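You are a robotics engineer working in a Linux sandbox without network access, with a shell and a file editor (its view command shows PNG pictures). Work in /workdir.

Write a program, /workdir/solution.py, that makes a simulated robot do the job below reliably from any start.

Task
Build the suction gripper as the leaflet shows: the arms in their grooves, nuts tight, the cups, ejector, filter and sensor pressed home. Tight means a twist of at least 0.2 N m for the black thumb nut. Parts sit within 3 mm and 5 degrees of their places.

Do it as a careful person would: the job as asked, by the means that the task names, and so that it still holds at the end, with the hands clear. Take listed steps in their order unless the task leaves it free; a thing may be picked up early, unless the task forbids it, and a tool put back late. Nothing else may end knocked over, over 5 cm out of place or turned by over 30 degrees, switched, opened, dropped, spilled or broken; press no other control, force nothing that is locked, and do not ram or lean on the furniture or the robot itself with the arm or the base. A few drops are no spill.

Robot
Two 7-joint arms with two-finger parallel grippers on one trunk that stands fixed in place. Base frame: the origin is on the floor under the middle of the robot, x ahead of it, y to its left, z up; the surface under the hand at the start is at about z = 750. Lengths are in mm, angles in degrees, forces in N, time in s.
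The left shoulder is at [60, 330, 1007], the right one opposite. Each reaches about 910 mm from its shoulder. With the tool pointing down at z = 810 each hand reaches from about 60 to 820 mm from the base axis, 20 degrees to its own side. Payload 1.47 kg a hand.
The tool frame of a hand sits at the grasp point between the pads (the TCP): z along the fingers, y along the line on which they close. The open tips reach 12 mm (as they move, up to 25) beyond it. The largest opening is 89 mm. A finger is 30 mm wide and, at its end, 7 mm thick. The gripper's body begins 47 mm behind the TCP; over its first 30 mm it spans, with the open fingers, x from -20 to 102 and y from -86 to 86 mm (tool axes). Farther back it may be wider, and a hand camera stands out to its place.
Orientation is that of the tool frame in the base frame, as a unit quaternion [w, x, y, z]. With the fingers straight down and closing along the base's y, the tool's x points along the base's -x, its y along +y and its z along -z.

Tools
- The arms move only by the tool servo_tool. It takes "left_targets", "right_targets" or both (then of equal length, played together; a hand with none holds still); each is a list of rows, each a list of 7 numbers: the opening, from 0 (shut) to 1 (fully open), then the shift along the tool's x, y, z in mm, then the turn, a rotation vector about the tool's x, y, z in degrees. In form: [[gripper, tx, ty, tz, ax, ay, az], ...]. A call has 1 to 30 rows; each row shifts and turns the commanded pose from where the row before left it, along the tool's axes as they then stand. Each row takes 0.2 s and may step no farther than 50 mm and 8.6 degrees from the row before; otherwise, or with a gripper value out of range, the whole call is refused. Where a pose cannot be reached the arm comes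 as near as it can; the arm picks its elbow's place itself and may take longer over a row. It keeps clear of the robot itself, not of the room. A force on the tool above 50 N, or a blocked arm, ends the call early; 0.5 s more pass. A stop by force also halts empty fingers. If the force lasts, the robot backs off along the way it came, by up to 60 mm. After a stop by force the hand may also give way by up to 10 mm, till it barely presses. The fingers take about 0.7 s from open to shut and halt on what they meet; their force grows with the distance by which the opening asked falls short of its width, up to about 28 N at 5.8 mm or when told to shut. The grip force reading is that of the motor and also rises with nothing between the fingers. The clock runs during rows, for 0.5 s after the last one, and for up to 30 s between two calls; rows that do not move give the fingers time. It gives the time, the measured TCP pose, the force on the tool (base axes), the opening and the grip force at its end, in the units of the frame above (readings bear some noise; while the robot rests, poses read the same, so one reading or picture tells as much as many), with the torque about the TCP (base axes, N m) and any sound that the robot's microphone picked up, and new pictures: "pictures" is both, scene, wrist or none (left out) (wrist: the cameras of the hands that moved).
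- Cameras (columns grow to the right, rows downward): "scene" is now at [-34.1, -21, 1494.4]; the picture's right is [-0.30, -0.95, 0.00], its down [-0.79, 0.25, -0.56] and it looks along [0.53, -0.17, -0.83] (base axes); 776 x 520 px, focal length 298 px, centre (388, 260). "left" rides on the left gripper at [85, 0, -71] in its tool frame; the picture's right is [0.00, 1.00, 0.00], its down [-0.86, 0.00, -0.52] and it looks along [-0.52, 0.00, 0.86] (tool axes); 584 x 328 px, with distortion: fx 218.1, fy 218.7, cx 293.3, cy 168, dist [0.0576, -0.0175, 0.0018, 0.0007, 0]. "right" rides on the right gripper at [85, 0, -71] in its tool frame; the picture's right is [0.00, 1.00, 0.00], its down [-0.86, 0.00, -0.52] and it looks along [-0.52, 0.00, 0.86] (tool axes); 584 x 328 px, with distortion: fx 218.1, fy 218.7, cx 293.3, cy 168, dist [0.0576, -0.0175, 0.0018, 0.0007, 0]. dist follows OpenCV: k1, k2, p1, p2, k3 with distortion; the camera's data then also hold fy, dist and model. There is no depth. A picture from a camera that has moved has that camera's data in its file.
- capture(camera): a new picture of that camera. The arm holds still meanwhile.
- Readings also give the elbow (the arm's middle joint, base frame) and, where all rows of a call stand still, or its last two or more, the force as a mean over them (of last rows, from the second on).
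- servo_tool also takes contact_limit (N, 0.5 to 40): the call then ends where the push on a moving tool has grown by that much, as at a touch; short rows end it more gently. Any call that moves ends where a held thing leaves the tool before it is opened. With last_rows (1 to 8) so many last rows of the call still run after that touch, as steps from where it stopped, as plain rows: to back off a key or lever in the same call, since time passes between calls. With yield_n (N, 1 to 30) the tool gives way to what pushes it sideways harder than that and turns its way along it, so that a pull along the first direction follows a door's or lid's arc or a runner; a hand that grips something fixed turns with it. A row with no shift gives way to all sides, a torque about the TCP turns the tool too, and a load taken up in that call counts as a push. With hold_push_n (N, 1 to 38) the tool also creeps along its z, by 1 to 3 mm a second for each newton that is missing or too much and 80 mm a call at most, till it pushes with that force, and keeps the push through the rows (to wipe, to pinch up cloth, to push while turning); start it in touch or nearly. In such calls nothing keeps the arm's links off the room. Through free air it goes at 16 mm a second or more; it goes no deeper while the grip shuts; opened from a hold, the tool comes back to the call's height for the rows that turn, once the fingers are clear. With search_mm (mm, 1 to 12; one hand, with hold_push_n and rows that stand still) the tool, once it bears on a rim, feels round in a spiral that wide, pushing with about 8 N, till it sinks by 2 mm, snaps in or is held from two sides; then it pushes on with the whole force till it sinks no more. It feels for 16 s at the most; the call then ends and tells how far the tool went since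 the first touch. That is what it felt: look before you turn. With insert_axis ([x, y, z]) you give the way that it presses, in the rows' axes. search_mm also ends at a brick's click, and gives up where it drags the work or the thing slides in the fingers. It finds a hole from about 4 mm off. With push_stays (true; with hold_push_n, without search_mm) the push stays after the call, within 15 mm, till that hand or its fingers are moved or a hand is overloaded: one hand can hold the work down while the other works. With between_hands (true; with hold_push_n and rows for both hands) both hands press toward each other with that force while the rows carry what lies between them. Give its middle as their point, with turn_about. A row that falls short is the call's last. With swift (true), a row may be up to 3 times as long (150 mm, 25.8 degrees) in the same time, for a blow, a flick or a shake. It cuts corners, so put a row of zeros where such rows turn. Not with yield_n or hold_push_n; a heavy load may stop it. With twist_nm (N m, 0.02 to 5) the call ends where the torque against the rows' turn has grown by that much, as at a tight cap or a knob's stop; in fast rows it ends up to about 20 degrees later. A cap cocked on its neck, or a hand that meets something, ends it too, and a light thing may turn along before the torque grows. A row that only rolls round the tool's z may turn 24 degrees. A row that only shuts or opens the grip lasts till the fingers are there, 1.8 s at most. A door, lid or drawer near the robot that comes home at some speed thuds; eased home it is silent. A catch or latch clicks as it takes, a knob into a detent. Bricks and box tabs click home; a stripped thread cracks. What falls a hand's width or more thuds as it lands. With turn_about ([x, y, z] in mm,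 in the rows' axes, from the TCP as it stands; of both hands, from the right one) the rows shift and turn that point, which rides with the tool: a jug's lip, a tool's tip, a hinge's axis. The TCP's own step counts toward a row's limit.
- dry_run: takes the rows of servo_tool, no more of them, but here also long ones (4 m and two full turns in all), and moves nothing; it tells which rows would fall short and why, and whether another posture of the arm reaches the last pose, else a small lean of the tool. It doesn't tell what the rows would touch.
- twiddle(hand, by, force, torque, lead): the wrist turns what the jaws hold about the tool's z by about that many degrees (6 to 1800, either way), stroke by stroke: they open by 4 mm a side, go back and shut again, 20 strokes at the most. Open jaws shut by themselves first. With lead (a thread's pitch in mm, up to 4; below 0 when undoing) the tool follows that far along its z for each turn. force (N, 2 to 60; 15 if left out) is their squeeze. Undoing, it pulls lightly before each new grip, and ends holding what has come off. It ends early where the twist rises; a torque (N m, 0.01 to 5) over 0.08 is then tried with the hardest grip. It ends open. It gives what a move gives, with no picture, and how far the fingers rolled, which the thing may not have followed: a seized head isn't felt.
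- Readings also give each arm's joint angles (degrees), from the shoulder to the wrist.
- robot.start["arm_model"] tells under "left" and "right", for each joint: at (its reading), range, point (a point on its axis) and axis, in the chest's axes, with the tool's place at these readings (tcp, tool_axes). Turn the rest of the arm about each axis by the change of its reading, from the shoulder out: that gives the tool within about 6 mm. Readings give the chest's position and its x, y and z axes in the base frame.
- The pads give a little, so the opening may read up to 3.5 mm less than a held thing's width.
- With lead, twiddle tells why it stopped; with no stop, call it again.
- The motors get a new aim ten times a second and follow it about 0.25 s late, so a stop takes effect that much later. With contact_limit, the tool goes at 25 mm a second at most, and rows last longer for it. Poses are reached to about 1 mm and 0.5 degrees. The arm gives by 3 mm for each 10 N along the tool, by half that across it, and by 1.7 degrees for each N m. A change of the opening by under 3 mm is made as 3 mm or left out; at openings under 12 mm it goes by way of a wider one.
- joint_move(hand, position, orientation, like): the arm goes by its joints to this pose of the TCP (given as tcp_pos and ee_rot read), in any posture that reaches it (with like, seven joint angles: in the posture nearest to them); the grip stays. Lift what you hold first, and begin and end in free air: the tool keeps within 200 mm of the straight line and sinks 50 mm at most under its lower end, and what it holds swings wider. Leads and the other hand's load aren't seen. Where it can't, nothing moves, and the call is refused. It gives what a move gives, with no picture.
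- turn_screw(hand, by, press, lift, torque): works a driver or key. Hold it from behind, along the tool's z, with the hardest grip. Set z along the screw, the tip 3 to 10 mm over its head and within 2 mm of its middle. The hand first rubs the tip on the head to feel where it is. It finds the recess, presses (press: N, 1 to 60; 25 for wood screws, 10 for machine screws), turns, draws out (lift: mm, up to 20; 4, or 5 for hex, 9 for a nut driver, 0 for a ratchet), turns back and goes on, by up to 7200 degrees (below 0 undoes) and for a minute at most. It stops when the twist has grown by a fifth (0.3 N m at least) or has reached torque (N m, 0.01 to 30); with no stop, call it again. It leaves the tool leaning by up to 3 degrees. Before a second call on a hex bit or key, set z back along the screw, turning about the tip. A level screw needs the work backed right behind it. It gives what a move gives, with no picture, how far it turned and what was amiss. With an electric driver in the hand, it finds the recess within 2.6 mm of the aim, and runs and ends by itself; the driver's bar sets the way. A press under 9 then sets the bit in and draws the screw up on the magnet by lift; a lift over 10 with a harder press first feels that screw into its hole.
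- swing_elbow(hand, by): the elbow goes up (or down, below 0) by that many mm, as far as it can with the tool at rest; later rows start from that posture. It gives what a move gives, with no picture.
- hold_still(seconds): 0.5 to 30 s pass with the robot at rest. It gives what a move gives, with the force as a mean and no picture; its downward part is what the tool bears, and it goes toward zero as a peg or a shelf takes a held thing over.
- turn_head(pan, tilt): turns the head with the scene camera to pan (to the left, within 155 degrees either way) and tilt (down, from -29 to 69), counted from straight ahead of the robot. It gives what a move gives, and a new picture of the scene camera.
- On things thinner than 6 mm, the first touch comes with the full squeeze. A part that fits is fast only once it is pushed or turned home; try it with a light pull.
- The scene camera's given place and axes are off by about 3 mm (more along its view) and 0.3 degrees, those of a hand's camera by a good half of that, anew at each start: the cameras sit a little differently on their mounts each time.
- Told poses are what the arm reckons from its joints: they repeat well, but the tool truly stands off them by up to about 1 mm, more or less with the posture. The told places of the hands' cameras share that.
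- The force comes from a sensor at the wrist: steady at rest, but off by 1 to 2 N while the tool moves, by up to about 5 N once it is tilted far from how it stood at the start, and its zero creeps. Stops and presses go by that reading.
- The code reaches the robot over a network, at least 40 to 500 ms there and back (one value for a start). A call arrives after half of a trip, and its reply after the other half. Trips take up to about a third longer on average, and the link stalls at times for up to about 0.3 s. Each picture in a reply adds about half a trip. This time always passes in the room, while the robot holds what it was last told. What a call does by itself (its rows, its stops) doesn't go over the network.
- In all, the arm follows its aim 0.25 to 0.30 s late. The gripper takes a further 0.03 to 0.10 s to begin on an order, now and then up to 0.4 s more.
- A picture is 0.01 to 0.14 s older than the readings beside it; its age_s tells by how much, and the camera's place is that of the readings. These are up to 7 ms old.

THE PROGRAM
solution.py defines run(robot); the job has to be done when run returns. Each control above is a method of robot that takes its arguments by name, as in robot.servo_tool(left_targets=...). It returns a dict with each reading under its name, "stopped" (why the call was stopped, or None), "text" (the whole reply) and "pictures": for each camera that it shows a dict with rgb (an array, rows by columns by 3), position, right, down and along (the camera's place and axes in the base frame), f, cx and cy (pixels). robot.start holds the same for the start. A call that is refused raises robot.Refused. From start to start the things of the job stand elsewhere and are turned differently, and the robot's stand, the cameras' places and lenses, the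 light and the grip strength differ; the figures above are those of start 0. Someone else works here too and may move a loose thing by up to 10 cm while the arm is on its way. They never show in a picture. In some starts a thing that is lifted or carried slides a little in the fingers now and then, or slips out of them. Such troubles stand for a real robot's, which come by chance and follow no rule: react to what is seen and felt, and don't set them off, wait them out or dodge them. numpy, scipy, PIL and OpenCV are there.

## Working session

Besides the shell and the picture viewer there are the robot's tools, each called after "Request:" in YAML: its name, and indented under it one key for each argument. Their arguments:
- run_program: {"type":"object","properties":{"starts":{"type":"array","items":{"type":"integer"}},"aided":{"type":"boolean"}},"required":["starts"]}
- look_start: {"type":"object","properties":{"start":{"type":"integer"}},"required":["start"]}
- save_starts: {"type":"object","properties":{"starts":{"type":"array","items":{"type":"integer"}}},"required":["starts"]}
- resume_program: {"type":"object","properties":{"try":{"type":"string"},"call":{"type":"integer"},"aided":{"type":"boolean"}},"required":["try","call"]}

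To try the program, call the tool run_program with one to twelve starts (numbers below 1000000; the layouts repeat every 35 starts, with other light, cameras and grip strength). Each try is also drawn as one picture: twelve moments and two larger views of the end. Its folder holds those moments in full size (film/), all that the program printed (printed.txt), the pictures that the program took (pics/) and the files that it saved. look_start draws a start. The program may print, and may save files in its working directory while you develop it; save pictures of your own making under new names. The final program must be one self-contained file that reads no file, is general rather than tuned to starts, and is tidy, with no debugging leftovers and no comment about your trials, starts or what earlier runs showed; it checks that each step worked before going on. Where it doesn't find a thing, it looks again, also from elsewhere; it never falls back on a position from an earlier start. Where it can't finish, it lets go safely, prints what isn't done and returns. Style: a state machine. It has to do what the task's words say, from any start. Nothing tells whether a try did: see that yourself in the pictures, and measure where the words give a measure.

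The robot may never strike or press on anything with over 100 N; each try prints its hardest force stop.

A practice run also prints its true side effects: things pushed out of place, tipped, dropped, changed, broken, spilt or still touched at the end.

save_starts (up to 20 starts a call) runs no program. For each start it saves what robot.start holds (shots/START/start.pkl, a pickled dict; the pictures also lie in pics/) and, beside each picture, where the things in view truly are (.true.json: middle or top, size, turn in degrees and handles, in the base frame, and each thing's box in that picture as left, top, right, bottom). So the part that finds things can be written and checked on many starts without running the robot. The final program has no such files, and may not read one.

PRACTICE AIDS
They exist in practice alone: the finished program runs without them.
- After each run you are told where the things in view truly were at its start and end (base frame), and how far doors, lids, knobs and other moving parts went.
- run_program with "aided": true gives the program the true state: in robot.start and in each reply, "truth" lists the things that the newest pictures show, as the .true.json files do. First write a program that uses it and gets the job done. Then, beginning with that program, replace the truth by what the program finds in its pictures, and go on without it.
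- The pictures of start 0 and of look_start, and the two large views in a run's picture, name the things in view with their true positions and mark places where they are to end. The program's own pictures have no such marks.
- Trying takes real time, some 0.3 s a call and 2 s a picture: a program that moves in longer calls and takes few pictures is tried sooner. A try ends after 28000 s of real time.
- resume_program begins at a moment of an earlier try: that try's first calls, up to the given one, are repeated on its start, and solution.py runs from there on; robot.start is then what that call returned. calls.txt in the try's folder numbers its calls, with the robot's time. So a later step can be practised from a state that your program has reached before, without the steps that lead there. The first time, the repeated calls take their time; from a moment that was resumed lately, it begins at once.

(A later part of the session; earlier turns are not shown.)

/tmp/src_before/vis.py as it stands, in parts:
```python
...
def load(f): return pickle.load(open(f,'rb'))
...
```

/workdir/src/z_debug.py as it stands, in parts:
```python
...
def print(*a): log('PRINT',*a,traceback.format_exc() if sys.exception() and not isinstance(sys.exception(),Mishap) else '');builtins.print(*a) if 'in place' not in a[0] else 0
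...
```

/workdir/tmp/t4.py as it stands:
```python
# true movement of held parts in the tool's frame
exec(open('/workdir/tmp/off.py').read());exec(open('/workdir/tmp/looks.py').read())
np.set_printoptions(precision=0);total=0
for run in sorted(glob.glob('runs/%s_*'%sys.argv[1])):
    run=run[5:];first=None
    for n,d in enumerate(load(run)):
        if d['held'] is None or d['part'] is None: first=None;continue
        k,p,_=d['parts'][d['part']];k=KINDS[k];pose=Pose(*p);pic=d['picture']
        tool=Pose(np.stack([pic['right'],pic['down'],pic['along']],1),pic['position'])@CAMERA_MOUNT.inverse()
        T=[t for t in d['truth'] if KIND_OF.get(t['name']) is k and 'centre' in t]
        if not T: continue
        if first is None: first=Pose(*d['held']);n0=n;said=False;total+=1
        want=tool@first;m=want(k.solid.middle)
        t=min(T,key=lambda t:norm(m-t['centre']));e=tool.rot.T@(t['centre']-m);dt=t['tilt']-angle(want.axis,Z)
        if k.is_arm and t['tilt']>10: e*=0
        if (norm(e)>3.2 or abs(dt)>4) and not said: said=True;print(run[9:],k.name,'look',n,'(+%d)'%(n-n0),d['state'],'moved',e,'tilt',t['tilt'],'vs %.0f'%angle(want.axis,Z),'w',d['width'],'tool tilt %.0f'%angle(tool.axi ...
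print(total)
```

```bash
cd /workdir; cat src/f_plan.py; cat src/z_debug.py
```

```text
# ---------------------------------------------------------------- planning

TIP = 25.0          # how far the fingers reach beyond the TCP when they hold a part
HOVER = 55.0        # from how far off a grasp is looked at
STOPOVER = 10.0     # the cost of setting a part down for a new grip


def thinned(points, spacing):
    return points[np.unique(np.round(points / spacing), axis=0, return_index=True)[1]]


@functools.lru_cache(maxsize=None)
def gripper_points(width):
    """Points on the fingertips, on the rest of the gripper, and on the wrist."""
    tips = jaws(width).skin(5.5)
    rest = np.r_[jaws(width).skin(12), PALM.skin(16)]
    wrist = grid((-100, -50, 0, 50, 100), (-30, 30), (-200, -250))
    return thinned(tips[tips[:, 2] > -15], 3), thinned(rest[rest[:, 2] < -8], 9), wrist


class Room:
    """What the gripper has to keep clear of: with a margin or, snugly, with hardly any and brushing the cloth."""

    def __init__(self, world, without, more=()):
        self.reliefs = {snug: [world.relief(without, snug).plus(more).widened(by) for by in margins]
                        for snug, margins in ((False, (4, 10, 30)), (True, (2, 6, 26)))}

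    def gaps(self, tools, width, snug, least, target=()):
        """How far the gripper is above things at each pose; it isn't worked out in full under least.
        The target counts for the fingertips alone, without a margin round it."""
        reliefs = [self.reliefs[snug][0].plus(target), *self.reliefs[snug][1:]]
        gaps = np.full(len(tools), np.inf)
        for relief, points, spare in zip(reliefs, gripper_points(round(width)), (0, 3, 20)):
            todo = np.flatnonzero(gaps >= least)
            for batch in np.array_split(todo, len(todo) // 400 + 1):
                gaps[batch] = np.minimum(gaps[batch], relief.gaps(tools[batch](points)).min(-1) - spare)
        return gaps


@dataclass
class Hold:
    """A way for a hand to hold a part at some pose."""
    cost: float
    side: str
    tool: Pose
    grip: Pose              # the tool in the part's frame
    joints: np.ndarray
    opening: float

    @property
    def hover(self):
        return self.tool.shifted(HOVER * way_out(self.tool))


def way_out(tool):
    """The steepest way along which a part slides out from between the pads."""
    return unit(across(Z, tool.rot[..., 1]))


@dataclass
class Grips:
    """Poses of the tool in a part's frame, with their costs. The jaws open round the part unless they press on it."""
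    kind: Kind
    tools: Pose
    costs: np.ndarray
    pressing: bool = False

    @property
    def span(self):
        return 0 if self.pressing else 2 * self.kind.solid.high[1]

    @property
    def shut(self):
        return self.kind.squashed or self.span

    def spun(self, pose):
        """The poses that look like this one, as the part is alike all round or from both ends."""
        spins = np.arange(0, 360, 180 if self.kind.is_arm else 15)
        if not self.kind.is_arm and 50 < angle(pose.axis, Z) < 130:
            pose = tumbled(self.kind, guess_of(self.kind, pose))
            spins = grid((0, 180), (0, -6, 6, -13, 13, -22, 22, -32, 32)).sum(1)
        return pose @ Pose(spin(2, spins))

    def holds(self, room, pose, least, sides=tuple(SHOULDER), bias=None):
        """For each side, the best hold with each grip on a part at this pose, as one Hold of arrays.
        least is the gap that the fingers should keep over things."""
        tools = Pose.stack([self.spun(pose)[:, None] @ self.tools])
        lean, roll = angle(tools.axis, -Z), abs(90 - angle(tools.rot[..., 1], Z))
        costs = np.where((lean < 61.5) & (roll < 36), (lean / 40) ** 2 + (roll / 15) ** 2, np.inf)
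        costs += np.resize(self.costs, len(tools))
        todo = np.flatnonzero(np.isfinite(costs))
        _, samples, groups = np.unique(np.round(np.c_[tools.rot[todo].reshape(-1, 9) * 20, tools.pos[todo] / 50]),
                                       axis=0, return_index=True, return_inverse=True)
        reach = {side: np.full(len(tools), np.inf) for side in sides}
        for side in sides:
            nearer = tools[todo[samples]].shifted(5 * unit(SHOULDER[side] - pose.pos))
            reach[side][todo] = best_posture(side, nearer, HOVER)[1][groups.ravel()]
        todo = np.flatnonzero(np.isfinite(np.min(list(reach.values()), 0)))
        openings = np.zeros(len(tools))
        tight, openings[todo] = self._tightness(room, pose, tools[todo], least)
        costs[todo] += tight
        found, count = {}, len(self.tools)
        for side in sides:
            own = np.where(np.isfinite(reach[side]), costs, np.inf) + (bias(side, tools) if bias else 0)
            best = (own + reach[side]).reshape(-1, count).argmin(0) * count + np.arange(count)
            joints, total, todo = np.zeros((count, 7)), own[best], np.isfinite(own[best])
            joints[todo], awkward = best_posture(side, tools[best[todo]], HOVER)
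            total[todo] += awkward
            found[side] = Hold(total, side, tools[best], self.tools, joints, openings[best])
        return found

    def _tightness(self, room, pose, tools, least):
        """The cost of how near to things the gripper comes at each pose, and the opening to come with."""
        costs, openings = np.full(len(tools), np.inf), np.zeros(len(tools))
        target, out, floor = [(self.kind.solid, pose)], way_out(tools), least - 1.7
        shut = room.gaps(tools, self.shut, True, floor)
        for more, snug, dearer in (22, False, 0), (11, False, 2.5), (7, True, 7):
            opening = self.span and self.span + more
            todo = np.flatnonzero((shut >= floor) & (costs > dearer))
            gaps = np.minimum(shut[todo], room.gaps(tools[todo], opening, snug, floor, target))
            for off in 15, 45:
                swept = (out[todo, 2] < 0.99) & (gaps >= floor)
                on_way = tools[todo[swept]].shifted(off * out[todo[swept]])
                gaps[swept] = np.minimum(gaps[swept], room.gaps(on_way, opening, snug, floor, target))
            cost = dearer + 0.4 * np.maximum(least + 2.5 - gaps, 0) + 2.5 * np.maximum(least - gaps, 0)
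            better = (gaps >= floor) & (cost < costs[todo])
            costs[todo[better]], openings[todo[better]] = cost[better], opening
        return costs, openings


def best_hold(holds, extra=None):
    """The cheapest of the holds, counting extra for each side and grip; None if there is none."""
    totals = {side: hold.cost + (extra[side] if extra else 0) for side, hold in holds.items()}
    side = min(totals, key=lambda side: totals[side].min())
    hold, i = holds[side], totals[side].argmin()
    if np.isfinite(totals[side][i]):
        return Hold(totals[side][i], side, hold.tool[i], hold.grip[i], hold.joints[i], hold.opening[i])


def pinch(kind, tool):
    """Shuts the pads on a part from a pose in its frame: gives the centred pose and what it costs to carry
    the part so, or None if the pads would have no sure hold."""
    skin = kind.solid.skin(1.5)
    points = tool.inverse()(skin)
    x, y, z = points.T
    inset = np.min([15 - abs(x), TIP - z, z - TIP + 36, FULL_OPENING / 2 - abs(y)], 0)
    crest = (skin[:, 2] <= 14) | (abs(skin[:, 1]) < 0.1) if kind.is_arm else abs(skin[:, 0]) < 0.1
    patches, reaches, depth = [], [], np.inf
    for side in y, -y:
        reaches.append(min(side[inset > -3.5].max(initial=-99), kind.squashed / 2 or 99))
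        touching = crest & (inset > 2) & (side > reaches[-1] - (0.4 if kind.is_arm else 1))
        patches.append(points[touching][:, ::2])
        depth = min(depth, inset[touching].max(initial=0))
    if not depth or sum(reaches) > 2 * kind.solid.high[1] + 8 or ((z < -40) & (abs(y) < 60) & (x > -45) & (x < 115)).any():
        return None
    centres = np.array([patch.mean(0) for patch in patches])
    skew = norm(centres[0] - centres[1]) / sum(reaches)
    if not 0 <= skew < 0.5:
        return None
    centre, shift = centres.mean(0), (reaches[0] - reaches[1]) / 2
    extent = min(3.5 * norm(patch.std(0)) for patch in patches)
    lever = norm(tool.inverse()(kind.solid.middle) - vec(centre[0], shift, centre[1]))
    cost = 10 / (2 + extent) + 8 / depth + (lever / 30) ** 2 + (centre[0] / 10) ** 2 + 6 * skew
    return tool @ Pose(pos=shift * Y), cost


def aimed(rots, anchor, places):
    """Tool poses with each rotation that bring the anchor to each of the places (x, depth) on the pads."""
    spots = np.c_[places[:, 0], np.zeros(len(places)), TIP - places[:, 1]]
    return Pose.stack([Pose(rots, anchor)[:, None] @ Pose(pos=-spots)])


@functools.lru_cache(maxsize=None)
def carrying_grips(kind):
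    height = kind.tips + 6
    if kind.is_arm:
        lean, roll = grid(np.arange(-45, 46, 15), np.arange(-105, 106, 15)).T
        tools = [aimed(spin(0, roll) @ spin(1, 180 + lean), vec(x, 0, height), grid([0], np.arange(0, 16, 3)))
                 for x in (0, -25, 25, -50, 50)]
        yaw, lean = grid((-90, 90), np.arange(-105, 106, 15)).T
        tools.append(aimed(spin(2, yaw) @ spin(1, 180 + lean), vec(kind.reach, 0, 29),
                           grid(np.arange(-12, 13, 4), np.arange(-3, 16, 2))))
    else:
        places = grid(np.arange(-15, 16, 5), np.arange(-12, 22, 3))
        places[:, 1] += places[:, 0] / 5 % 3
        tools = [aimed(spin(1, 180 + np.arange(-165, 181, 15)), height * Z, places)]
    tools, costs = zip(*filter(None, (pinch(kind, tool) for tool in Pose.stack(tools))))
    return Grips(kind, Pose.stack(tools), np.array(costs))


def turning_grips():
    """Grips with the tool's axis on a nut's."""
    leans = vec(0, -1.5, 1.5, -3, 3, -5, 5)
    return Grips(NUT, aimed(spin(1, 180 + leans), 13 * Z, grid([0], [8])), leans ** 2)


def seating_grips(kind):
    """Grips on a cup that stands on its nipple."""
    leans = np.arange(-18, 19, 3)
    return Grips(kind, aimed(spin(1, 180 + leans), kind.solid.high[2] * Z, grid([0], [kind.solid.high[2] - kind.tips])),
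                 (leans / 6) ** 2)


def pressing_grips(kind):
    """Poses of the shut fingertips a little above a fitting."""
    leans = np.arange(-24, 25, 6)
    return Grips(kind, aimed(spin(1, 180 + leans), kind.solid.high[2] * Z, grid([0], [-9])), (leans / 8) ** 2, pressing=True)


def mounting_cost(kind, grips):
    """How ill the grips suit putting a part into its slot."""
    tips = grips(TIP * Z)[..., 2]
    off = grips.inverse()((kind.tips + 6) * Z)
    return ((angle(grips.axis, -Z) / kind.lean) ** 2 + ((90 - angle(grips.rot[..., 1], Z)) / 6) ** 2
            + ((tips - kind.tips) / 6) ** 2 + (off[..., 0] / 12) ** 2 + (off[..., 1] / 6) ** 2)


@dataclass(eq=False)
class Stop:
    """A place to let a part go: a slot, or a free spot where it then comes to rest."""
    pose: Pose
    rest: Pose
    slot: Slot = None
    cost: float = 0.0       # of all that remains to be done from there


class Route:
    """The cheapest way to get a part into a slot, with stops for new grips where they pay; or, with no slot,
    to get it out of the way. Further stops are only weighed while the way is dear without them."""

    def __init__(self, world, part, slot, bias):
        self.world, self.part, self.slot, self.bias = world, part, slot, bias
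        self.grips = carrying_grips(part.kind)
        self.room = Room(world, [part])
        self.stops, self.stages = [], 0
        self.onward = {side: np.full(len(self.grips.tools), np.inf) for side in SHOULDER}

    def free_spot(self):
        """A place on the bare table before the board with room round it."""
        relief, table = self.world.relief([self.part]), self.world.board.pos[2] - BOARD_THICKNESS
        spots = grid(np.arange(320, 471, 10), np.arange(-350, 351, 10), [table])
        size = norm(self.part.kind.solid.high - self.part.kind.solid.low) / 2
        worth = -0.1 * norm(spots - vec(420, 0 if self.slot else -300, table))
        for over, margin, weight in (1, 15, 4), (BOARD_THICKNESS + 1, 70, 1):
            room = cv2.distanceTransform((relief.heights < table + over).view(np.uint8), cv2.DIST_L2, 5) * Relief.CELL
            worth += weight * np.minimum(room.ravel()[relief.cells(spots)], size + margin)
        return spots[worth.argmax()]

    def rests(self, upright):
        """Yields, for each way to leave the part standing or lying, the stops that end in it."""
        kind, world, spot = self.part.kind, self.world, self.free_spot()

        def resting(yaw, tilt, drop=0):
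            pose = tumbled(kind, np.r_[spot, yaw, (0, tilt) if kind.is_arm else (tilt, 0)])
            return pose.shifted((spot[2] + drop - pose(kind.solid.skin(1.5))[:, 2].min()) * Z)

        if upright and kind in FITTINGS:
            taken = [other.pose.pos for other in world.parts]
            for socket in world.sockets:
                if norm(taken - world.seat(socket).pos).min() > 25:
                    yield [Stop(world.seat(socket), world.seat(socket), socket)]
        elif upright:
            for yaw in (0, 90) if kind.is_arm else (0,):
                yield [Stop(resting(yaw, tilt, abs(tilt) / 8), resting(yaw, 0), cost=(tilt / 15) ** 2)
                       for tilt in ((0, -12, 12, -24, 24) if kind.is_arm else (0,))]
        else:
            tilt = max(rest for rest in kind.rests if rest < 180)
            for yaw in range(0, 360, 45) if kind.is_arm else range(30, 360, 60):
                yield [Stop(resting(yaw, tilt + more), resting(yaw, tilt), cost=abs(more) / 6)
                       for more in ((0, -15) if kind.is_arm else (0, 12))]

    def deepen(self):
        """Weighs the next stops: the slot itself, then standing rests, then lying ones."""
        self.stages += 1
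        stops = []
        if self.stages == 1 and self.slot:
            stops = [Stop(self.world.seat(self.slot), self.world.seat(self.slot), self.slot)]
        for group in self.rests(self.stages == 2) if self.stages > 1 else ():
            cost = 3.0 * self.stages
            if self.slot:
                again = best_hold(self.grips.holds(self.room, group[0].rest, 2.2), self.onward)
                cost = STOPOVER + again.cost if again else np.inf
            for stop in group if np.isfinite(cost) else ():
                stop.cost += cost
                stops.append(stop)
        for stop in stops:
            for side, hold in self.placings(stop, self.grips.tools, 1).items():
                self.onward[side] = np.minimum(self.onward[side], hold.cost)
        self.stops += stops

    def placings(self, stop, tools, least, sides=tuple(SHOULDER)):
        kind = self.part.kind
        costs = stop.cost + (mounting_cost(kind, tools) if stop.slot else np.zeros(len(tools)))
        return Grips(kind, tools, costs).holds(self.room, stop.pose, least, sides, self.bias)

    def enough(self, hold):
        return self.stages == 3 or hold and hold.cost < 6 + (STOPOVER + 5) * self.stages

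    def pick(self):
        """The best hold on the part as it lies, or None."""
        holds = self.grips.holds(Room(self.world, [self.part]), self.part.pose, 2.2, bias=self.bias)
        while best_hold(holds) and not self.enough(best_hold(holds, self.onward)):
            self.deepen()
        return best_hold(holds, self.onward)

    def place(self, side, grip):
        """The best stop for the part as a hand now holds it, and the hold there; None if there is none."""
        options = []
        while True:
            options += [(stop, best_hold(self.placings(stop, grip[None], 0, [side])))
                        for stop in self.stops[len(options):]]
            best = min((option for option in options if option[1]), key=lambda option: option[1].cost, default=None)
            if self.enough(best and best[1]):
                return best
            self.deepen()


def will_be_shadowed(world, part):
    """Whether the part will be hard to get at once those before it are mounted."""
    last = max(number for number, slot in enumerate(world.slots) if slot.kind is part.kind)
    ghosts = [(slot.kind.solid, world.seat(slot)) for slot in world.slots[:last] if not slot.part]
    if min((norm(across(pose(solid.skin(5)) - part.middle, Z)).min() for solid, pose in ghosts), default=999) > 110:
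        return False
    now, later = (best_hold(carrying_grips(part.kind).holds(Room(world, world.loose(), things), part.pose, 2.2))
                  for things in ([], ghosts))
    return not later or bool(now) and later.cost > now.cost + 5


def lies_on(upper, lower):
    def overhang(one, other):
        points = one.pose(one.kind.solid.skin(3))
        gaps = Relief.level(0).plus([other.thing]).gaps(points)
        return ((gaps > -1) & (gaps < 60)).sum()

    return norm(upper.middle - lower.middle) < 180 and overhang(upper, lower) > max(10, overhang(lower, upper))


def errands(world, slot):
    """Yields what may be done next toward filling a slot, the most fitting first: (part, the slot) to mount
    a part, or (part, None) to put one aside."""
    loose = sorted(world.loose(), key=lambda part: -part.middle[1])
    for part in loose:
        part.stays_free = part.stays_free or not will_be_shadowed(world, part)
        if not part.stays_free:
            yield part, slot if part.kind is slot.kind else None
    wanted = [part for part in loose if part.kind is slot.kind]
    for part in wanted:
        burdens = [other for other in loose if other is not part and lies_on(other, part)]
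        for other in burdens:
            yield other, slot if other.kind is slot.kind else None
        yield part, slot
    for part in wanted:
        distances = {other: norm(other.pose(other.kind.solid.skin(5)) - part.middle).min() for other in loose}
        yield from ((other, None) for other in sorted(loose, key=distances.get) if distances[other] < 90)


class Pilot:
    """Takes the hands through free air; the idle one waits at its side."""
    LIFTS = grid((0, 60), (0,), (60, 130, 200))

    def __init__(self, world, hands):
        self.world, self.hands = world, hands

    @staticmethod
    def outward(hand):
        return vec(1, 1 if hand.side == 'left' else -1, 1)

    def park(self, hand):
        pose = Pose(spin(2, 180 + 40 * self.outward(hand)[1]) @ DOWN, vec(300, 560, 1080) * self.outward(hand))
        if norm(hand.pose.pos - pose.pos) > 20:
            self.fly(hand, pose, best_posture(hand.side, pose[None])[0][0])

    def travel(self, hand, goal, like, load=None):
        for other in self.hands.values():
            if other is not hand:
                self.park(other)
        self.fly(hand, goal, like, load)

    def lifted(self, hand, pose, like):
        """Postures with the tool above a pose, some of them drawn toward the shoulder."""
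        back = unit(across(SHOULDER[hand.side] - pose.pos, Z))
        return list(postures_near(hand.side, pose.shifted(self.LIFTS[:, :1] * back + self.LIFTS[:, 2:] * Z), like))

    def fly(self, hand, goal, like, load=None):
        """Goes to goal by the cheapest of some ways over postures above its two ends and one high up."""
        end = postures_near(hand.side, goal[None], like)
        if not len(end):
            raise NoWay(f'the {hand.side} hand can not reach its aim')
        home = Pose(spin(2, 180) @ DOWN, vec(400, 220, 1100) * self.outward(hand))
        layers = [[hand.joints], self.lifted(hand, hand.pose, hand.joints), list(best_posture(hand.side, home[None])[0]),
                  self.lifted(hand, goal, end[0]), list(end)]
        relief = self.world.relief([load])
        reliefs = relief.widened(4), relief.widened(24)
        points = thinned(np.vstack(gripper_points(round(hand.width))), 10)
        if load:
            points = np.r_[points, thinned((hand.pose.inverse() @ load.pose)(load.kind.solid.skin(5)), 7)]
        ways = [(0.0, layers[0])]
        for layer in layers[1:]:
            ways += [min(((cost + self.leg_cost(hand, way[-1], joints, points, reliefs), way + [joints])
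                          for cost, way in ways), key=lambda pair: pair[0]) for joints in layer]
        cost, way = ways[-1]
        if not np.isfinite(cost):
            raise NoWay(f'the {hand.side} hand has no free way to its aim')
        for joints in way[1:]:
            hand.swing(joints)

    @staticmethod
    def leg_cost(hand, start, end, points, reliefs):
        """The cost of a move by the joints: inf if it would touch things or stray too far."""
        change = abs(end - start).max()
        tools = forward(hand.side, np.linspace(start, end, int(min(change, 60)) + 4))[0]
        line = tools.pos[-1] - tools.pos[0]
        along = np.clip(dot(tools.pos - tools.pos[0], line) / max(dot(line, line), 1), 0, 1)
        strays = norm(tools.pos - tools.pos[0] - along[:, None] * line).max()
        if strays > 180 or tools.pos[:, 2].min() < tools.pos[(0, -1), 2].min() - 42:
            return np.inf
        points = tools(points)
        close, wide = (relief.gaps(points).min(-1) for relief in reliefs)
        if close.min() < min(10, close[0] - 1, close[-1] - 1):
            return np.inf
        steps = norm(np.diff(points[:, ::20], axis=0)).max(-1)
        return 1 + change / 60 + np.clip(1 - wide[1:] / 30, 0, 1) @ steps / 20

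# ======== debugging wrapper (not part of the final program)
import sys,os,pickle,time,builtins,traceback
np.set_printoptions(precision=1,suppress=True,linewidth=200)
OPT=eval(open('/workdir/tmp/opt.txt').read())
_log=open('log.txt','w');_looks=open('looks.pkl','wb');_t0=time.time();JOB=None;NCALL=[0];NLOOK=[0];TRUTH=[None]
def log(*a): builtins.print(*a,file=_log,flush=True)
def print(*a): log('PRINT',*a,traceback.format_exc() if sys.exception() and not isinstance(sys.exception(),Mishap) else '');builtins.print(*a) if 'in place' not in a[0] else 0
KIND_OF={'long silver arm':LONG_ARM,'short black arm':SHORT_ARM,'black thumb nut':NUT,'blue bellows cup':BLUE_CUP,'orange flat cup':ORANGE_CUP,'red ejector':EJECTOR,'white filter':FILTER,'green vacuum sensor':SENSOR}
_call=Link.call
def _logged(self,name,**k):
    NCALL[0]+=1;t=self.reply['time_s']
    if name=='twiddle' and OPT.get('notwiddle'): NCALL[0]-=1;return dict(stopped='torque')
    r=_call(self,name,**k)
    if name=='capture': TRUTH[0]=r.get('truth');_logged.pic=r['pictures'][k['camera']];return r
    side=k.get('hand') or ('left' if 'left_targets' in k else 'right');rows=k.get(side+'_targets')
    txt=[l for l in r['text'].split('\n') if not any(l.startswith(p) for p in('left','right','time_s','chest','head','truth','stopped:'))]
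    txt=' | '.join(txt).replace('the force on the tool changed by as much as was asked; the commanded pose now lies on the row\'s line, as far along as the tool got','TOUCH').replace('; the commanded pose is now the measured one','')[:200]
    log('  #%d'%NCALL[0],name[:5],side[0],'' if rows is None else 'n%d d%s'%(len(rows),JOB.hands[side].aim.rot@np.sum(rows,0)[1:4]),'T%.1f'%(r['time_s']-t),'p',np.array(r[side+'_tcp_pos']),'F',np.array(r[side+'_force']),'w',r[side+'_grip_width'],txt)
    return r
Link.call=_logged
def _p(p): return None if p is None else (np.array(p.rot),np.array(p.pos))
def _state(j):
    w=j.world;sl=w.slots+w.sockets
    return dict(board=_p(w.board),body=_p(w.body),leaflet=_p(w.leaflet),parts=[(KINDS.index(p.kind),_p(p.pose),sl.index(p.slot) if p.slot else None) for p in w.parts],
      flags=[(s.fast,s.done) for s in sl],part=w.parts.index(j.part) if j.part in w.parts else None,held=_p(j.held),side=j.hand.side,width=j.hand.width,cams={s:(_p(h.camera),h.tint) for s,h in j.hands.items()},
      slot=sl.index(j.slot) if j.slot else None,stop=sl.index(j.stop.slot) if j.stop and j.stop.slot else None,state=j.now,call=NCALL[0],truth=TRUTH[0])
_look=Job.look
def _look2(self):
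    v=_look(self);d=_state(self);pic=dict(_logged.pic);pic['rgb']=cv2.imencode('.png',np.ascontiguousarray(pic['rgb']))[1];d['picture']=pic
    pickle.dump(d,_looks);_looks.flush();log('  #%d look %d'%(NCALL[0],NLOOK[0]));NLOOK[0]+=1;return v
Job.look=_look2
def vs_truth(part,pose=None):
    pose=pose or part.pose;m=pose(part.kind.solid.middle);T=[t for t in TRUTH[0] or [] if KIND_OF.get(t['name']) is part.kind and 'centre' in t]
    s='est %s tilt %.1f yaw %.1f'%(m,angle(pose.axis,Z),guess_of(part.kind,pose)[3])
    if T: t=min(T,key=lambda t:norm(m-t['centre']));s+=' | true err %s tilt %s yaw %s'%(m-t['centre'],t['tilt'],t['yaw'])
    return s
def _wrap(cls,name,after):
    f=getattr(cls,name)
    def g(self,*a,**k):
        t=time.process_time();r=f(self,*a,**k);s=after(self,r,*a,**k)
        if s: log('     ',name,s,'(%.1fs)'%(time.process_time()-t))
        return r
    setattr(cls,name,g)
def _hold(h): return 'none' if not h else '%s c%.1f lean %.0f alpha %.0f roll %.0f open %.0f at %s'%(h.side,h.cost,angle(h.tool.axis,-Z),angle(h.grip.axis,-Z),90-angle(h.tool.rot[:,1],Z),h.opening,h.tool.pos)
_wrap(World,'trace',lambda w,r,part,*a,**k:'%s q%.1f %s'%(part.kind.name,r[1],vs_truth(part,r[0])))
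_wrap(World,'refresh',lambda w,r,part,v:'%s %s %s'%(part.kind.name,r,vs_truth(part)))
_wrap(World,'follow_body',lambda w,r,v:'%s %s yaw %.2f'%(r,w.body.pos,bearing(w.body.rot[:,0])))
_wrap(World,'follow_arm',lambda w,r,s,v:'%s %.1f'%(s.place.pos-s.seat.pos,bearing(s.place.rot[:,0])))
_wrap(World,'detect',lambda w,r,*a:'missing %s'%[(k.name,w.missing(k)) for k in KINDS if w.missing(k)])
_wrap(World,'follow_part',lambda w,r,s,v:'%s %s %.1f'%(s.name,*w.misfit(s)))
_wrap(Route,'pick',lambda s,r:'%s %s -> %s stages %d: %s'%(s.part.kind.name,s.part.middle,s.slot and s.slot.name,s.stages,_hold(r)))
_wrap(Route,'place',lambda s,r,*a:'none' if not r else '%s tilt %.0f %s'%(r[0].slot and r[0].slot.name,angle(r[0].pose.axis,Z),_hold(r[1])))
_wrap(Job,'line_up',lambda s,r,*a:'off %.2f'%r)
def _named(name):
    f=getattr(Job,name)
    def g(self):
        self.now=name;log('%s  t=%.0f real=%.0f cpu=%.0f call=%d'%(name.upper(),self.link.reply['time_s'],time.time()-_t0,time.process_time(),NCALL[0]))
        if name=='choose': pickle.dump(_state(self),open('state_%d.pkl'%NCALL[0],'wb'))
        if name=='choose' and OPT.get('until') and self.world.slots[OPT['until']-1].done: return self.finish
        r=f(self)
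        if name=='verify' and OPT.get('notwiddle') and self.slot.kind is NUT and self.slot.fast: self.slot.done=True
        return r
    setattr(Job,name,g)
for _n in 'survey search choose approach grasp carry set_down lay_down let_go mount verify fasten inspect recover finish'.split(): _named(_n)
def _restore(j,d):
    w=j.world;sl=w.slots+w.sockets;w.board,w.body,w.leaflet=[Pose(*d[k]) for k in('board','body','leaflet')];w.lay_out()
    for k,p,s in d['parts']: w.parts.append(Part(KINDS[k],Pose(*p)));w.put(w.parts[-1],Pose(*p),None if s is None else sl[s])
    for s,f in zip(sl,d['flags']): s.fast,s.done=f;s.tried=bool(s.part)
    for s,h in j.hands.items(): h.camera,h.tint=Pose(*d['cams'][s][0]),d['cams'][s][1]
    j.hand=j.hands[d['side']];j.count['tours']=1
def run(robot):
    global JOB
    JOB=Job(robot);JOB.now='start'
    if OPT.get('resume'):
        _restore(JOB,pickle.load(open(OPT['resume'],'rb')));Job.survey=Job.choose
        for h in JOB.hands.values(): h.opening=h.width
    try: JOB.run()
    except Exception: log(traceback.format_exc());builtins.print(traceback.format_exc()[-600:])
    log('END t=%.0f real=%.0f cpu=%.0f'%(JOB.link.reply['time_s'],time.time()-_t0,time.process_time()))
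```

```bash
cd /workdir; cat tmp/lg.sh; ls runs | tail -14; grep -n "PRINT" runs/014_start16/log.txt | head -40 | cut -c1-160
```

```text
#!/bin/bash
# lg.sh run from to : compact log
sed -n "$2,$3p" /workdir/runs/$1/log.txt | grep -v "follow_body True\|detect missing \[\]" | sed -e 's/  */ /g; s/\[ /[/g; s/ ([0-9.]*s)//; s/ real=[0-9]* cpu=[0-9]*//; s/stopped in row \([0-9]*\) ([a-z]* hand): /@\1 /; s/servo //' | cut -c1-${4:-210}
014_start13
014_start16
014_start20
014_start27
014_start30
014_start32
014_start34
014_start35
014_start36
014_start43
014_start46
014_start58
mock_0
mock_26
133:PRINT The left arm is in place. 
142:PRINT The long arm is not where it was. 
162:PRINT The long arm is not where it was. 
182:PRINT The long arm is not where it was. 
203:PRINT The long arm is not where it was. 
222:PRINT The long arm is not where it was. 
242:PRINT The long arm is not where it was. 
262:PRINT The long arm is not where it was. 
282:PRINT The long arm is not where it was. 
302:PRINT The long arm is not where it was. 
322:PRINT The long arm is not where it was. 
343:PRINT The long arm is not where it was. 
362:PRINT The long arm is not where it was. 
382:PRINT The long arm is not where it was. 
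402:PRINT The long arm is not where it was. 
423:PRINT The long arm is not where it was. 
442:PRINT The long arm is not where it was. 
458:PRINT Not done: right arm, middle arm, left nut, right nut, middle nut, far cup of the left arm, near cup of the left arm, far cup of the right arm, near cu
```

```bash
cd /workdir; sed -n 1,200p runs/014_start16/log.txt | grep -v "joint\|servo" | sed -n 14,60p | cut -c1-220; cat tmp/show.py; cat tmp/looks.py
```

```text
SEARCH  t=47 real=107 cpu=12 call=23
  #25 look 10
  #27 look 11
  #29 look 12
  #31 look 13
  #33 look 14
  #36 look 15
  #38 look 16
  #40 look 17
  #42 look 18
  #44 look 19
      follow_body True [ 639.4 -120.4  758.7] yaw -0.09 (0.3s)
      detect missing [('filter', 1)] (0.8s)
      detect missing [('filter', 1)] (0.8s)
      detect missing [] (1.0s)
CHOOSE  t=96 real=191 cpu=17 call=44
      pick blue cup [539.7 -13.3 774.6] -> None stages 2: left c10.9 lean 15 alpha 15 roll 0 open 52 at [535.7 -12.5 793.1] (0.9s)
APPROACH  t=96 real=193 cpu=19 call=44
  #47 look 20
      refresh blue cup True est [539.7 -13.3 774.6] tilt 0.0 yaw 0.0 | true err [-0.3 -0.3  0.6] tilt 0 yaw 23.0 (0.3s)
      pick blue cup [539.7 -13.3 774.6] -> None stages 2: left c10.2 lean 15 alpha 15 roll 0 open 52 at [535.8 -11.9 793.1] (0.4s)
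GRASP  t=105 real=205 cpu=20 call=47
CARRY  t=119 real=227 cpu=20 call=53
  #54 look 21
      trace blue cup q2.6 est [539.2 -12.8 828.5] tilt 0.4 yaw 24.8 | true err [-0.8 -0.8 -0.5] tilt 0 yaw 23.0 (0.1s)
      place None tilt 0 left c8.1 lean 15 alpha 15 roll -0 open 52 at [ 386.4 -338.2  786.6] (0.0s)
SET_DOWN  t=123 real=234 cpu=20 call=55
  #56 look 22
      trace blue cup q2.9 est [ 390.8 -339.9  794.7] tilt 0.5 yaw 121.1 | true err [-1.2  0.1 -0.3] tilt 0 yaw 11.0 (0.1s)
      line_up off 0.95 (0.0s)
CHOOSE  t=135 real=252 cpu=20 call=61
      pick long arm [655.6 198.8 789.3] -> left arm stages 1: left c7.5 lean 0 alpha 0 roll 0 open 42 at [655.6 198.8 798.3] (0.3s)
APPROACH  t=135 real=255 cpu=23 call=61
  #65 look 23
      refresh long arm True est [654.6 199.1 789.3] tilt 0.0 yaw -0.2 | true err [-0.4 -0.9  1.3] tilt 0 yaw -90.0 (0.7s)
      pick long arm [654.6 199.1 789.3] -> left arm stages 1: left c5.1 lean 0 alpha 0 roll 0 open 42 at [654.6 199.1 798.3] (0.2s)
GRASP  t=144 real=268 cpu=24 call=65
CARRY  t=158 real=287 cpu=24 call=71
  #72 look 24
      trace long arm q1.5 est [654.8 199.4 844.1] tilt 1.2 yaw 179.9 | true err [-0.2 -0.6  1.1] tilt 0 yaw -90.0 (0.1s)
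      place left arm tilt 0 left c1.0 lean 1 alpha 1 roll 1 open 42 at [639.2  -8.4 858.6] (0.0s)
MOUNT  t=162 real=297 cpu=24 call=74
  #75 look 25
      follow_body True [ 639.1 -120.6  758.4] yaw 0.02 (0.0s)
      trace long arm q1.8 est [638.9  -7.6 902.6] tilt 1.0 yaw 179.9 | true err [-1.1 -0.6  0.6] tilt 1 yaw -90.0 (0.1s)
      line_up off 1.08 (0.0s)
  #77 look 26
exec(open('/workdir/tmp/off.py').read());exec(open('/workdir/tmp/looks.py').read())
eval('show(%s)'%sys.argv[1])
# exec after off.py: load(run) -> list of dicts; build(d) -> (W, view, part, held)
def load(run):
    out=[];f=open(glob.glob('/workdir/runs/%s/looks.pkl'%run)[0],'rb')
    while True:
        try: out.append(pickle.load(f))
        except EOFError: return out
_laid={}
def world_from(d):
    w=World();sl=w.slots+w.sockets;w.board,w.body,w.leaflet=[d[k] and Pose(*d[k]) for k in('board','body','leaflet')]
    if w.leaflet:
        key=tuple(w.leaflet.pos)
        if key not in _laid: w.lay_out();_laid.clear();_laid[key]=(w.floor,w.bench,w.firm_bench)
        w.floor,w.bench,w.firm_bench=_laid[key]
    for k,p,s in d['parts']: w.parts.append(Part(KINDS[k],Pose(*p)));w.put(w.parts[-1],Pose(*p),None if s is None else sl[s])
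    for s,f in zip(sl,d['flags']): s.fast,s.done=f
    return w
def view_from(d,w,cams=None):
    h=FakeHand(d['side']);h.width=d['width'];c=(cams or d['cams'])[d['side']];h.camera,h.tint=Pose(*c[0]),c[1]
    pic=dict(d['picture']);pic['rgb']=cv2.imdecode(pic['rgb'],1);v=View(h,pic)
    if w.board: v.balance(w.things())
    return v
def show(run,numbers,zoom=3,size=45,plain=True,cols=4,out='/workdir/tmp/o.png',at=None):
    L=load(run);ims=[]
    for n in numbers:
        d=L[n];w=world_from(d);v=view_from(d,w)
        c=vec(*at) if at is not None else w.parts[d['part']].middle if d['part'] is not None else None
        around=None if c is None or not size else c+grid(*[(-size,size)]*3)
        if plain: ims.append(overlay(v,[],zoom,around))
        ims.append(overlay(v,w.things([SURROUNDINGS]),zoom,around));cv2.putText(ims[-1],'%d %s'%(n,d['state']),(3,14),0,.5,(0,255,0))
    cv2.imwrite(out,tile(ims,cols))
```

```bash
cd /workdir; tmp/lg.sh 014_start16 134 182; head -14 runs/014_start16/log.txt | cut -c1-200; grep -n "survey\|SURVEY" runs/014_start16/log.txt; python - <<'E'
import pickle,glob
f=open('/workdir/runs/014_start16/looks.pkl','rb');L=[]
while True:
    try:L.append(pickle.load(f))
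    except EOFError:break
seen={}
for d in L[:20]:
    for t in d['truth'] or []:
        if 'arm' in t['name']: seen[str(t.get('centre'))]=t
for t in seen.values(): print(t)
E
```

```text
CHOOSE t=189 call=89
 pick long arm [784.6 -32.1 773.1] -> right arm stages 2: right c32.2 lean 16 alpha 15 roll 0 open 42 at [776.6 -109.9 798.9]
APPROACH t=189 call=89
 #90 joint l T6.4 p [299.6 560.4 1080. ] F [0. 0.3 -0.5] w 88.4 
 #91 joint r T3.7 p [777. -111. 855.3] F [-0.2 0.2 0.7] w 88.7 
 #92 r n1 d[0. 0. 0.] T2.3 p [777.1 -110.1 853.5] F [-0.4 0.1 0.3] w 42.5 
 #93 look 30
 refresh long arm False est [784.6 -32.1 773.1] tilt 0.8 yaw 88.2 | true err [-0.4 -1.1 1.1] tilt 0 yaw -1.0
PRINT The long arm is not where it was. 
SEARCH t=202 call=93
 #94 joint r T3.1 p [705.7 7.1 1045.6] F [-0.5 0.1 0.4] w 42.5 
 #95 joint r T1.7 p [705.6 7.5 914.3] F [-1.1 0.4 0.4] w 42.5 
 #96 r n1 d[0. 0. 0.] T1.6 p [705.9 7.4 915. ] F [-0.8 0.3 0.5] w 88.7 
 #97 look 31
 #98 joint r T2.9 p [706. 7. 974.] F [-0.6 0.5 0.4] w 88.7 
 #99 joint r T2.8 p [751.3 -97.8 921.6] F [-0.6 0.2 0.5] w 88.7 
 #100 look 32
CHOOSE t=214 call=100
 pick long arm [784.6 -32.5 772.8] -> right arm stages 2: right c29.2 lean 16 alpha 15 roll 0 open 42 at [776.5 -110.2 798.6]
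APPROACH t=214 call=100
 #101 joint r T5.2 p [776. -110.3 852.8] F [0. 0.1 0.4] w 88.7 
 #102 r n1 d[0. 0. 0.] T2.4 p [776.3 -110.2 853.8] F [-0.4 0.1 0.5] w 42.5 
 #103 look 33
 refresh long arm False est [784.6 -32.5 772.8] tilt 0.8 yaw 88.1 | true err [-0.4 -1.5 0.8] tilt 0 yaw -1.0
PRINT The long arm is not where it was. 
SEARCH t=221 call=103
 #104 joint r T3.0 p [705.7 7. 1045.4] F [-0.6 0.3 0.9] w 41.9 
 #105 joint r T1.5 p [706.4 7.2 914.9] F [-0.9 -0.2 0.3] w 42.5 
 #106 r n1 d[0. 0. 0.] T1.6 p [706.5 7.6 914.6] F [-0.7 0.4 0.6] w 88.7 
 #107 look 34
 #108 joint r T2.1 p [707. 7.6 974.6] F [-0.8 0.7 0.5] w 88.7 
 #109 joint r T2.7 p [751. -98.1 921.7] F [-0.7 0.6 0.2] w 88.7 
 #110 look 35
CHOOSE t=232 call=110
 pick long arm [784.4 -32.4 773.1] -> right arm stages 2: right c29.2 lean 15 alpha 15 roll 0 open 42 at [777.1 -110.2 798.9]
APPROACH t=232 call=110
 #111 joint r T5.3 p [777.2 -109.9 854.1] F [-0.5 0.2 0.6] w 88.7 
 #112 r n1 d[0. 0. 0.] T1.8 p [777.2 -109.9 853.9] F [-0.3 0.2 0.5] w 41.6 
 #113 look 36
 refresh long arm False est [784.4 -32.4 773.1] tilt 0.0 yaw 88.5 | true err [-0.6 -1.4 1.1] tilt 0 yaw -1.0
PRINT The long arm is not where it was. 
SURVEY  t=0 real=0 cpu=0 call=0
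  #1 joint r  T3.8 p [ 299.7 -560.2 1079.5] F [ 0.2 -0.2  0.2] w 88.7 
  #2 joint l  T5.8 p [482.7 166.9 989.8] F [ 0.1  0.3 -0.2] w 88.7 
  #3 look 0
  #4 joint l  T2.9 p [340.8  25.3 937.1] F [ 0.1  0.3 -0.4] w 88.7 
  #5 look 1
  #6 joint l  T3.0 p [533.1 233.  995.1] F [ 0.   0.3 -0.3] w 88.7 
  #7 joint l  T1.5 p [533.  232.7 934.1] F [ 0.2  0.4 -0.3] w 88.7 
  #8 look 2
  #9 joint l  T3.4 p [700.5 160.5 956.3] F [0. 0. 0.] w 88.7 
  #10 look 3
  #11 joint l  T3.2 p [672.3 -61.1 965. ] F [ 0.1  0.1 -0.1] w 88.7 
  #12 look 4
  #13 joint l  T4.3 p [ 301.1  560.4 1080. ] F [ 0.  -0.1  0.2] w 88.7 
1:SURVEY  t=0 real=0 cpu=0 call=0
{'name': 'long silver arm', 'centre': [655.0, 200.0, 788.0], 'size': [20.0, 180.0, 45.0], 'yaw': -90.0, 'tilt': 0, 'foot_top_z': [766.0, 811.0]}
{'name': 'short black arm', 'centre': [655.0, 138.0, 788.0], 'size': [20.0, 124.0, 45.0], 'yaw': -90.0, 'tilt': 0, 'foot_top_z': [766.0, 811.0]}
{'name': 'long silver arm', 'centre': [785.0, -31.0, 772.0], 'size': [20.0, 180.0, 45.0], 'yaw': -1.0, 'tilt': 0, 'foot_top_z': [750.0, 795.0]}
```

```bash
cd /workdir; python tmp/show.py "'014_start16',[30,31],zoom=1,size=0,cols=2"; cat tmp/off.py
```

```text
# offline helpers: exec(open('tmp/off.py').read())
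import sys,pickle,glob,time,os
sys.path.insert(0,'/workdir/tmp');import build
exec(compile(build.source(build.ALL),'/workdir/tmp/all.py','exec'));open('/workdir/tmp/all.py','w').write(build.source(build.ALL))
np.set_printoptions(precision=2,suppress=True,linewidth=180)
BODIES=pickle.load(open('/workdir/tmp/bodies.pkl','rb'));TRUTH0=pickle.load(open('/workdir/tmp/truth0.pkl','rb'))
NAMES='OTHER TABLE BOARD SILVER STEEL BRASS BLACK PLATE BLOCK BLUE ORANGE RED GREEN WHITE YELLOW FINGER PAPER CLOTH HOLE GREY'.split()
KIND_OF={'long silver arm':LONG_ARM,'short black arm':SHORT_ARM,'black thumb nut':NUT,'blue bellows cup':BLUE_CUP,'orange flat cup':ORANGE_CUP,'red ejector':EJECTOR,'white filter':FILTER,'green vacuum sensor':SENSOR}
class FakeHand:
    def __init__(s,side): s.side=side;s.camera=CAMERA_MOUNT;s.width=88.8;s.tint=np.zeros(3)
def load_shots(f):
    H={h:FakeHand(h) for h in SHOULDER};out=[]
    for s in pickle.load(open(f,'rb')):
        h=H[s['side']];h.width=s['width'];v=View(h,s['picture']);v.tag=s['tag'];v.truth=s['truth'];out.append(v)
    return int(f.split('start')[1].split('/')[0].split('_')[0]),H,out
def tile(ims,cols):
    H=max(i.shape[0] for i in ims);W=max(i.shape[1] for i in ims)
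    ims=[cv2.copyMakeBorder(i,0,H-i.shape[0],0,W-i.shape[1],cv2.BORDER_CONSTANT) for i in ims]
    while len(ims)%cols: ims.append(np.zeros_like(ims[0]))
    return np.vstack([np.hstack(ims[i:i+cols]) for i in range(0,len(ims),cols)])
def overlay(v,things,zoom=1,around=None,col=(0,0,255)):
    im=cv2.resize(np.ascontiguousarray(v.rgb[...,::-1]),None,fx=zoom,fy=zoom,interpolation=cv2.INTER_CUBIC);P=Patch(v,things)
    for s,p in things:
        pts,_=s.edges(p.inverse()(v.camera.pos));uv,d=v.project(p(pts));ok=v.frames(uv)&(d>5)
        ok&=cv2.dilate(np.minimum(P.depth,1e4),np.ones((2,2)))[np.clip(uv[:,1].round().astype(int),0,327),np.clip(uv[:,0].round().astype(int),0,583)]>d-2
        for a in uv[ok]: cv2.circle(im,tuple(np.round(((a+.5)*zoom-.5)*4).astype(int)),2,col,-1,cv2.LINE_AA,2)
    if around is not None:
        uv,_=v.project(around);lo=np.clip(uv.min(0),0,v.size-2).astype(int)*zoom;hi=np.clip(uv.max(0),2,v.size).astype(int)*zoom;im=im[lo[1]:hi[1],lo[0]:hi[0]]
    return im
def load_world(f,which='gt'):
    s,H,V=load_shots(f);d=pickle.load(open(f.replace('shots',which),'rb'));W=World()
    W.board,W.body,W.leaflet=Pose(*d['board']),Pose(*d['body']),Pose(*d['leaflet'])
    for h in H: H[h].camera=Pose(*d['cams'][h])
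    W.parts=[Part(KINDS[k],Pose(r,p)) for k,r,p in d['parts']]
    W.lay_out()
    for v in V: v.balance(W.things())
    return s,H,V,W
```

View /workdir/tmp/o.png

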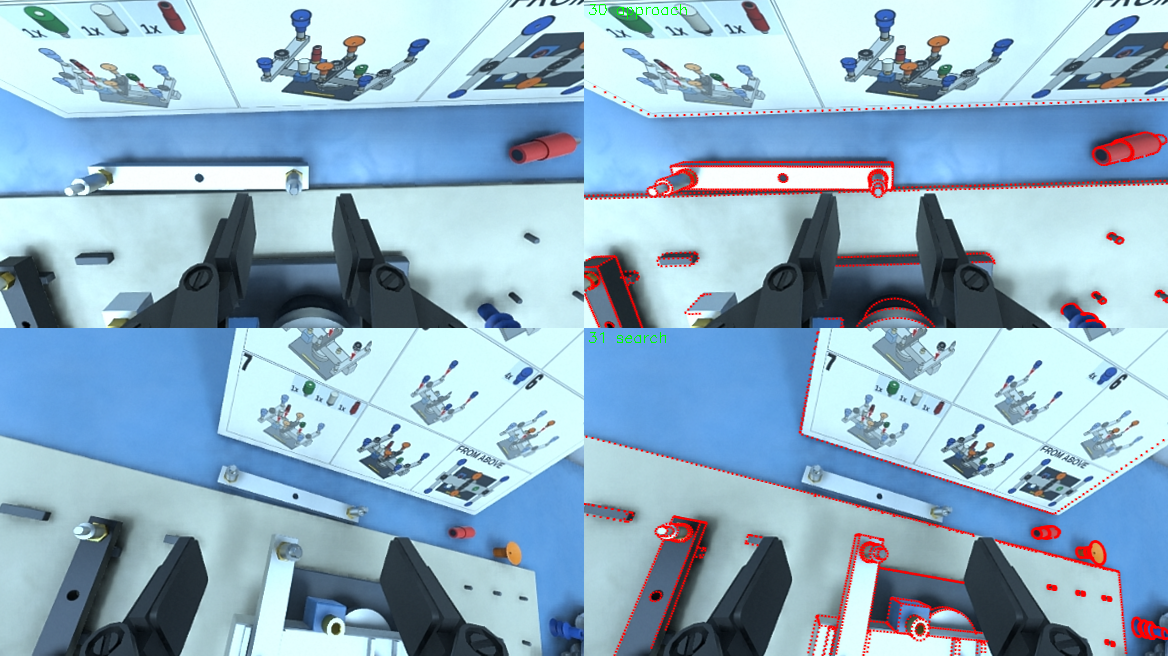

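```bash
cd /workdir; grep -h "PRINT" runs/014_start35/log.txt | cut -c1-260 | uniq -c | head -30; echo; grep -n "no free way" runs/014_start13/log.txt | head -3; python tmp/t4.py 014 | cut -c1-200 | tail -22
```

```text
      1 PRINT the long arm met something over its place. 
      1 PRINT The left arm is in place. 
      2 PRINT joint_move was refused: it found no way there; nothing moved. 
      3 PRINT The long arm is not where it was. 
      4 PRINT There is no way to take the long arm where it lies. 
      1 PRINT The long arm is not where it was. 
      1 PRINT the long arm met something over its place. 
      1 PRINT The right arm is in place. 
      1 PRINT The middle arm is in place. 
      1 PRINT The left nut is in place. 
      1 PRINT The right nut is not in its place. 
      1 PRINT The right nut is in place. 
      3 PRINT There is no way to take the thumb nut where it lies. 
      1 PRINT Not done: middle nut, far cup of the left arm, near cup of the left arm, far cup of the right arm, near cup of the right arm, far cup of the middle arm, near cup of the middle arm, ejector, filter, sensor. 

1119:PRINT the right hand has no free way to its aim. 
1126:PRINT the right hand has no free way to its aim. 
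1133:PRINT the right hand has no free way to its aim. 
20 sensor look 202 (+0) carry moved [ 1. -1.  0.] tilt 97 vs 92 w 24.1 tool tilt 17
27 short arm look 18 (+0) carry moved [ 0. -0. -0.] tilt 48 vs 52 w 12.5 tool tilt 7
27 orange cup look 117 (+1) mount moved [-1. -1. -2.] tilt 9 vs 0 w 24.3 tool tilt 15
27 ejector look 129 (+4) mount moved [-1. -0.  3.] tilt 5 vs 2 w 17.6 tool tilt 32
27 filter look 142 (+4) carry moved [-1.  1. -0.] tilt 2 vs 7 w 21.8 tool tilt 36
30 long arm look 21 (+0) carry moved [-0. -0.  0.] tilt 33 vs 45 w 12.4 tool tilt 15
30 long arm look 27 (+0) carry moved [-0. -0.  0.] tilt 71 vs 93 w 12.4 tool tilt 48
32 long arm look 11 (+0) carry moved [-1. -2.  3.] tilt 0 vs 1 w 19.9 tool tilt 16
32 short arm look 33 (+0) carry moved [-0.  0.  0.] tilt 90 vs 96 w 12.2 tool tilt 51
34 long arm look 22 (+1) mount moved [-0.  0.  0.] tilt 25 vs 0 w 19.9 tool tilt 0
34 thumb nut look 43 (+0) carry moved [-1. -1. -0.] tilt 54 vs 50 w 26.0 tool tilt 35
34 ejector look 146 (+0) carry moved [ 2.  1. -3.] tilt 2 vs 1 w 18.4 tool tilt 1
34 filter look 190 (+1) set_down moved [2. 1. 3.] tilt 99 vs 88 w 22.0 tool tilt 32
34 filter look 195 (+3) mount moved [ 1.  0. -1.] tilt 8 vs 2 w 21.7 tool tilt 28
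35 long arm look 42 (+0) carry moved [0. 0. 0.] tilt 93 vs 99 w 14.4 tool tilt 9
35 long arm look 110 (+0) carry moved [0. 0. 0.] tilt 92 vs 106 w 15.2 tool tilt 16
35 long arm look 115 (+0) carry moved [-0. -0.  0.] tilt 76 vs 96 w 12.4 tool tilt 51
36 long arm look 13 (+2) mount moved [ 1. -0.  3.] tilt 0 vs 1 w 20.0 tool tilt 1
36 sensor look 172 (+1) mount moved [-2.  0.  3.] tilt 2 vs 1 w 23.7 tool tilt 46
46 long arm look 18 (+0) carry moved [-0.  0.  0.] tilt 46 vs 50 w 12.5 tool tilt 20
46 blue cup look 111 (+1) mount moved [-1.  0. -4.] tilt 0 vs 0 w 19.8 tool tilt 0
199
```

```bash
cd /workdir; python tmp/mounts.py 014 'ejector|filter|sensor' | cut -c1-250
```

```text
13 982 ejector  lean 28 [ 1.7 -0.8 -0.4] went [1.2, -0.2, -5.2] snap 13.6 | [-0.1  0.1  0.7] 0.8 
13 1087 socket filter lean 36 [-10.2  -3.1  -8.3] went snap |
13 1315 filter  lean 0 [-0.4 -0.5  0.9] went [0.6, 0.5, -5.3] snap 17.4 | [0.  0.2 0.8] 1.0 
13 1385 sensor  lean 31 [ 0.1 -0.5  0.1] went [-0.8, -3.8, -3.5] snap 30.5 | [-0.2  0.1  0.6] 1.5 
20 1304 ejector  lean 29 [ 3.7 -1.1 -0.8] went [1.6, -0.6, -5.0] snap 14.7 | [0.2 0.1 0.5] 0.4 
20 1372 socket filter lean 60 [-0.  -0.5  0.6] went snap |
20 1411 filter  lean 2 [-0.6 -1.9 -0.6] went [-2.6, -9.5, -2.8] snap |
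20 1502 sensor  lean 31 [-0.  -2.4  1.4] went [-2.4, -7.2, -5.7] snap | [-2.7 -0.  -6.2] 34.2 
20 1697 sensor  lean 31 [ 3.1 -4.6  5.3] went [0.1, 1.0, -2.8] snap 28.9 | [0.2 0.2 1.1] 2.1 
27 967 ejector  lean 34 [ 3.1  1.5 -2.1] went snap | [0.2 0.  6.7] 6.3 
27 1078 filter  lean 32 [ 0.8  2.5 35.8] went snap | the filter met something over its place. 
27 1156 filter  lean 0 [-0.4  0.5 -0.7] went [-2.3, 0.8, -4.1] snap | [-0.  -0.1  5.5] 4.5 
27 1357 sensor  lean 31 [ 0.5 -0.7 -0.3] went [1.9, -1.1, -5.6] snap 25.4 | [-0.   0.2  0.5] 0.8 
34 993 ejector  lean 31 [ 2.9 -0.1  0.1] went [-4.7, -9.9, -8.2] snap | [ 0.1  0.  -1.7] 26.3 
34 1074 socket ejector lean 44 [-1.4  0.5 -0.1] went snap |
34 1202 ejector  lean 30 [ 1.7 -0.3  1. ] went [0.6, -3.5, -4.8] snap | [-0.5 -0.1  5.3] 4.0 
34 1296 socket filter lean 39 [-3.2  0.8 29.4] went snap | the filter met something over its place. 
34 1380 filter  lean 37 [  8.5 -25.8 -16.3] went snap | [ 2.2 -0.2 -5. ] 0.8 
34 1502 filter  lean 29 [-5.8  8.   3.4] went [1.2, -2.6, -2.3] snap | the filter did not go in. 
34 1534 filter  lean 35 [ -8.6 -32.1  34.6] went snap | [ 2.3  0.2 -5.5] 36.7 
36 1222 socket sensor lean 46 [-0.6  1.4  0.1] went [0.8, -0.5, -0.5] snap |
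43 1031 ejector  lean 29 [ 2.4  0.9 -0.2] went [-7.9, -14.4, -5.7] snap | [ 0.1  0.  -9.8] 24.6 
46 45 socket ejector lean 44 [-1.2  1.8 -0.2] went [2.7, 1.4, -0.7] snap |
46 1003 ejector  lean 2 [-0.4  1.7  1.4] went [1.7, 1.8, -3.2] snap 17.6 | [ 0.2 -0.3  0.4] 2.4 
46 1073 filter  lean 30 [ 2.9 -5.9 23.6] went snap | the filter met something over its place. 
46 1154 filter  lean 14 [-2.7  7.7 -5.1] went snap | [ 2.   0.1 -0.5] 27.1 
58 1114 ejector  lean 30 [ 2.5 -1.2 -1.2] went [4.4, -0.1, -5.6] snap | [-0.1 -0.1 -9.8] 28.7 
```

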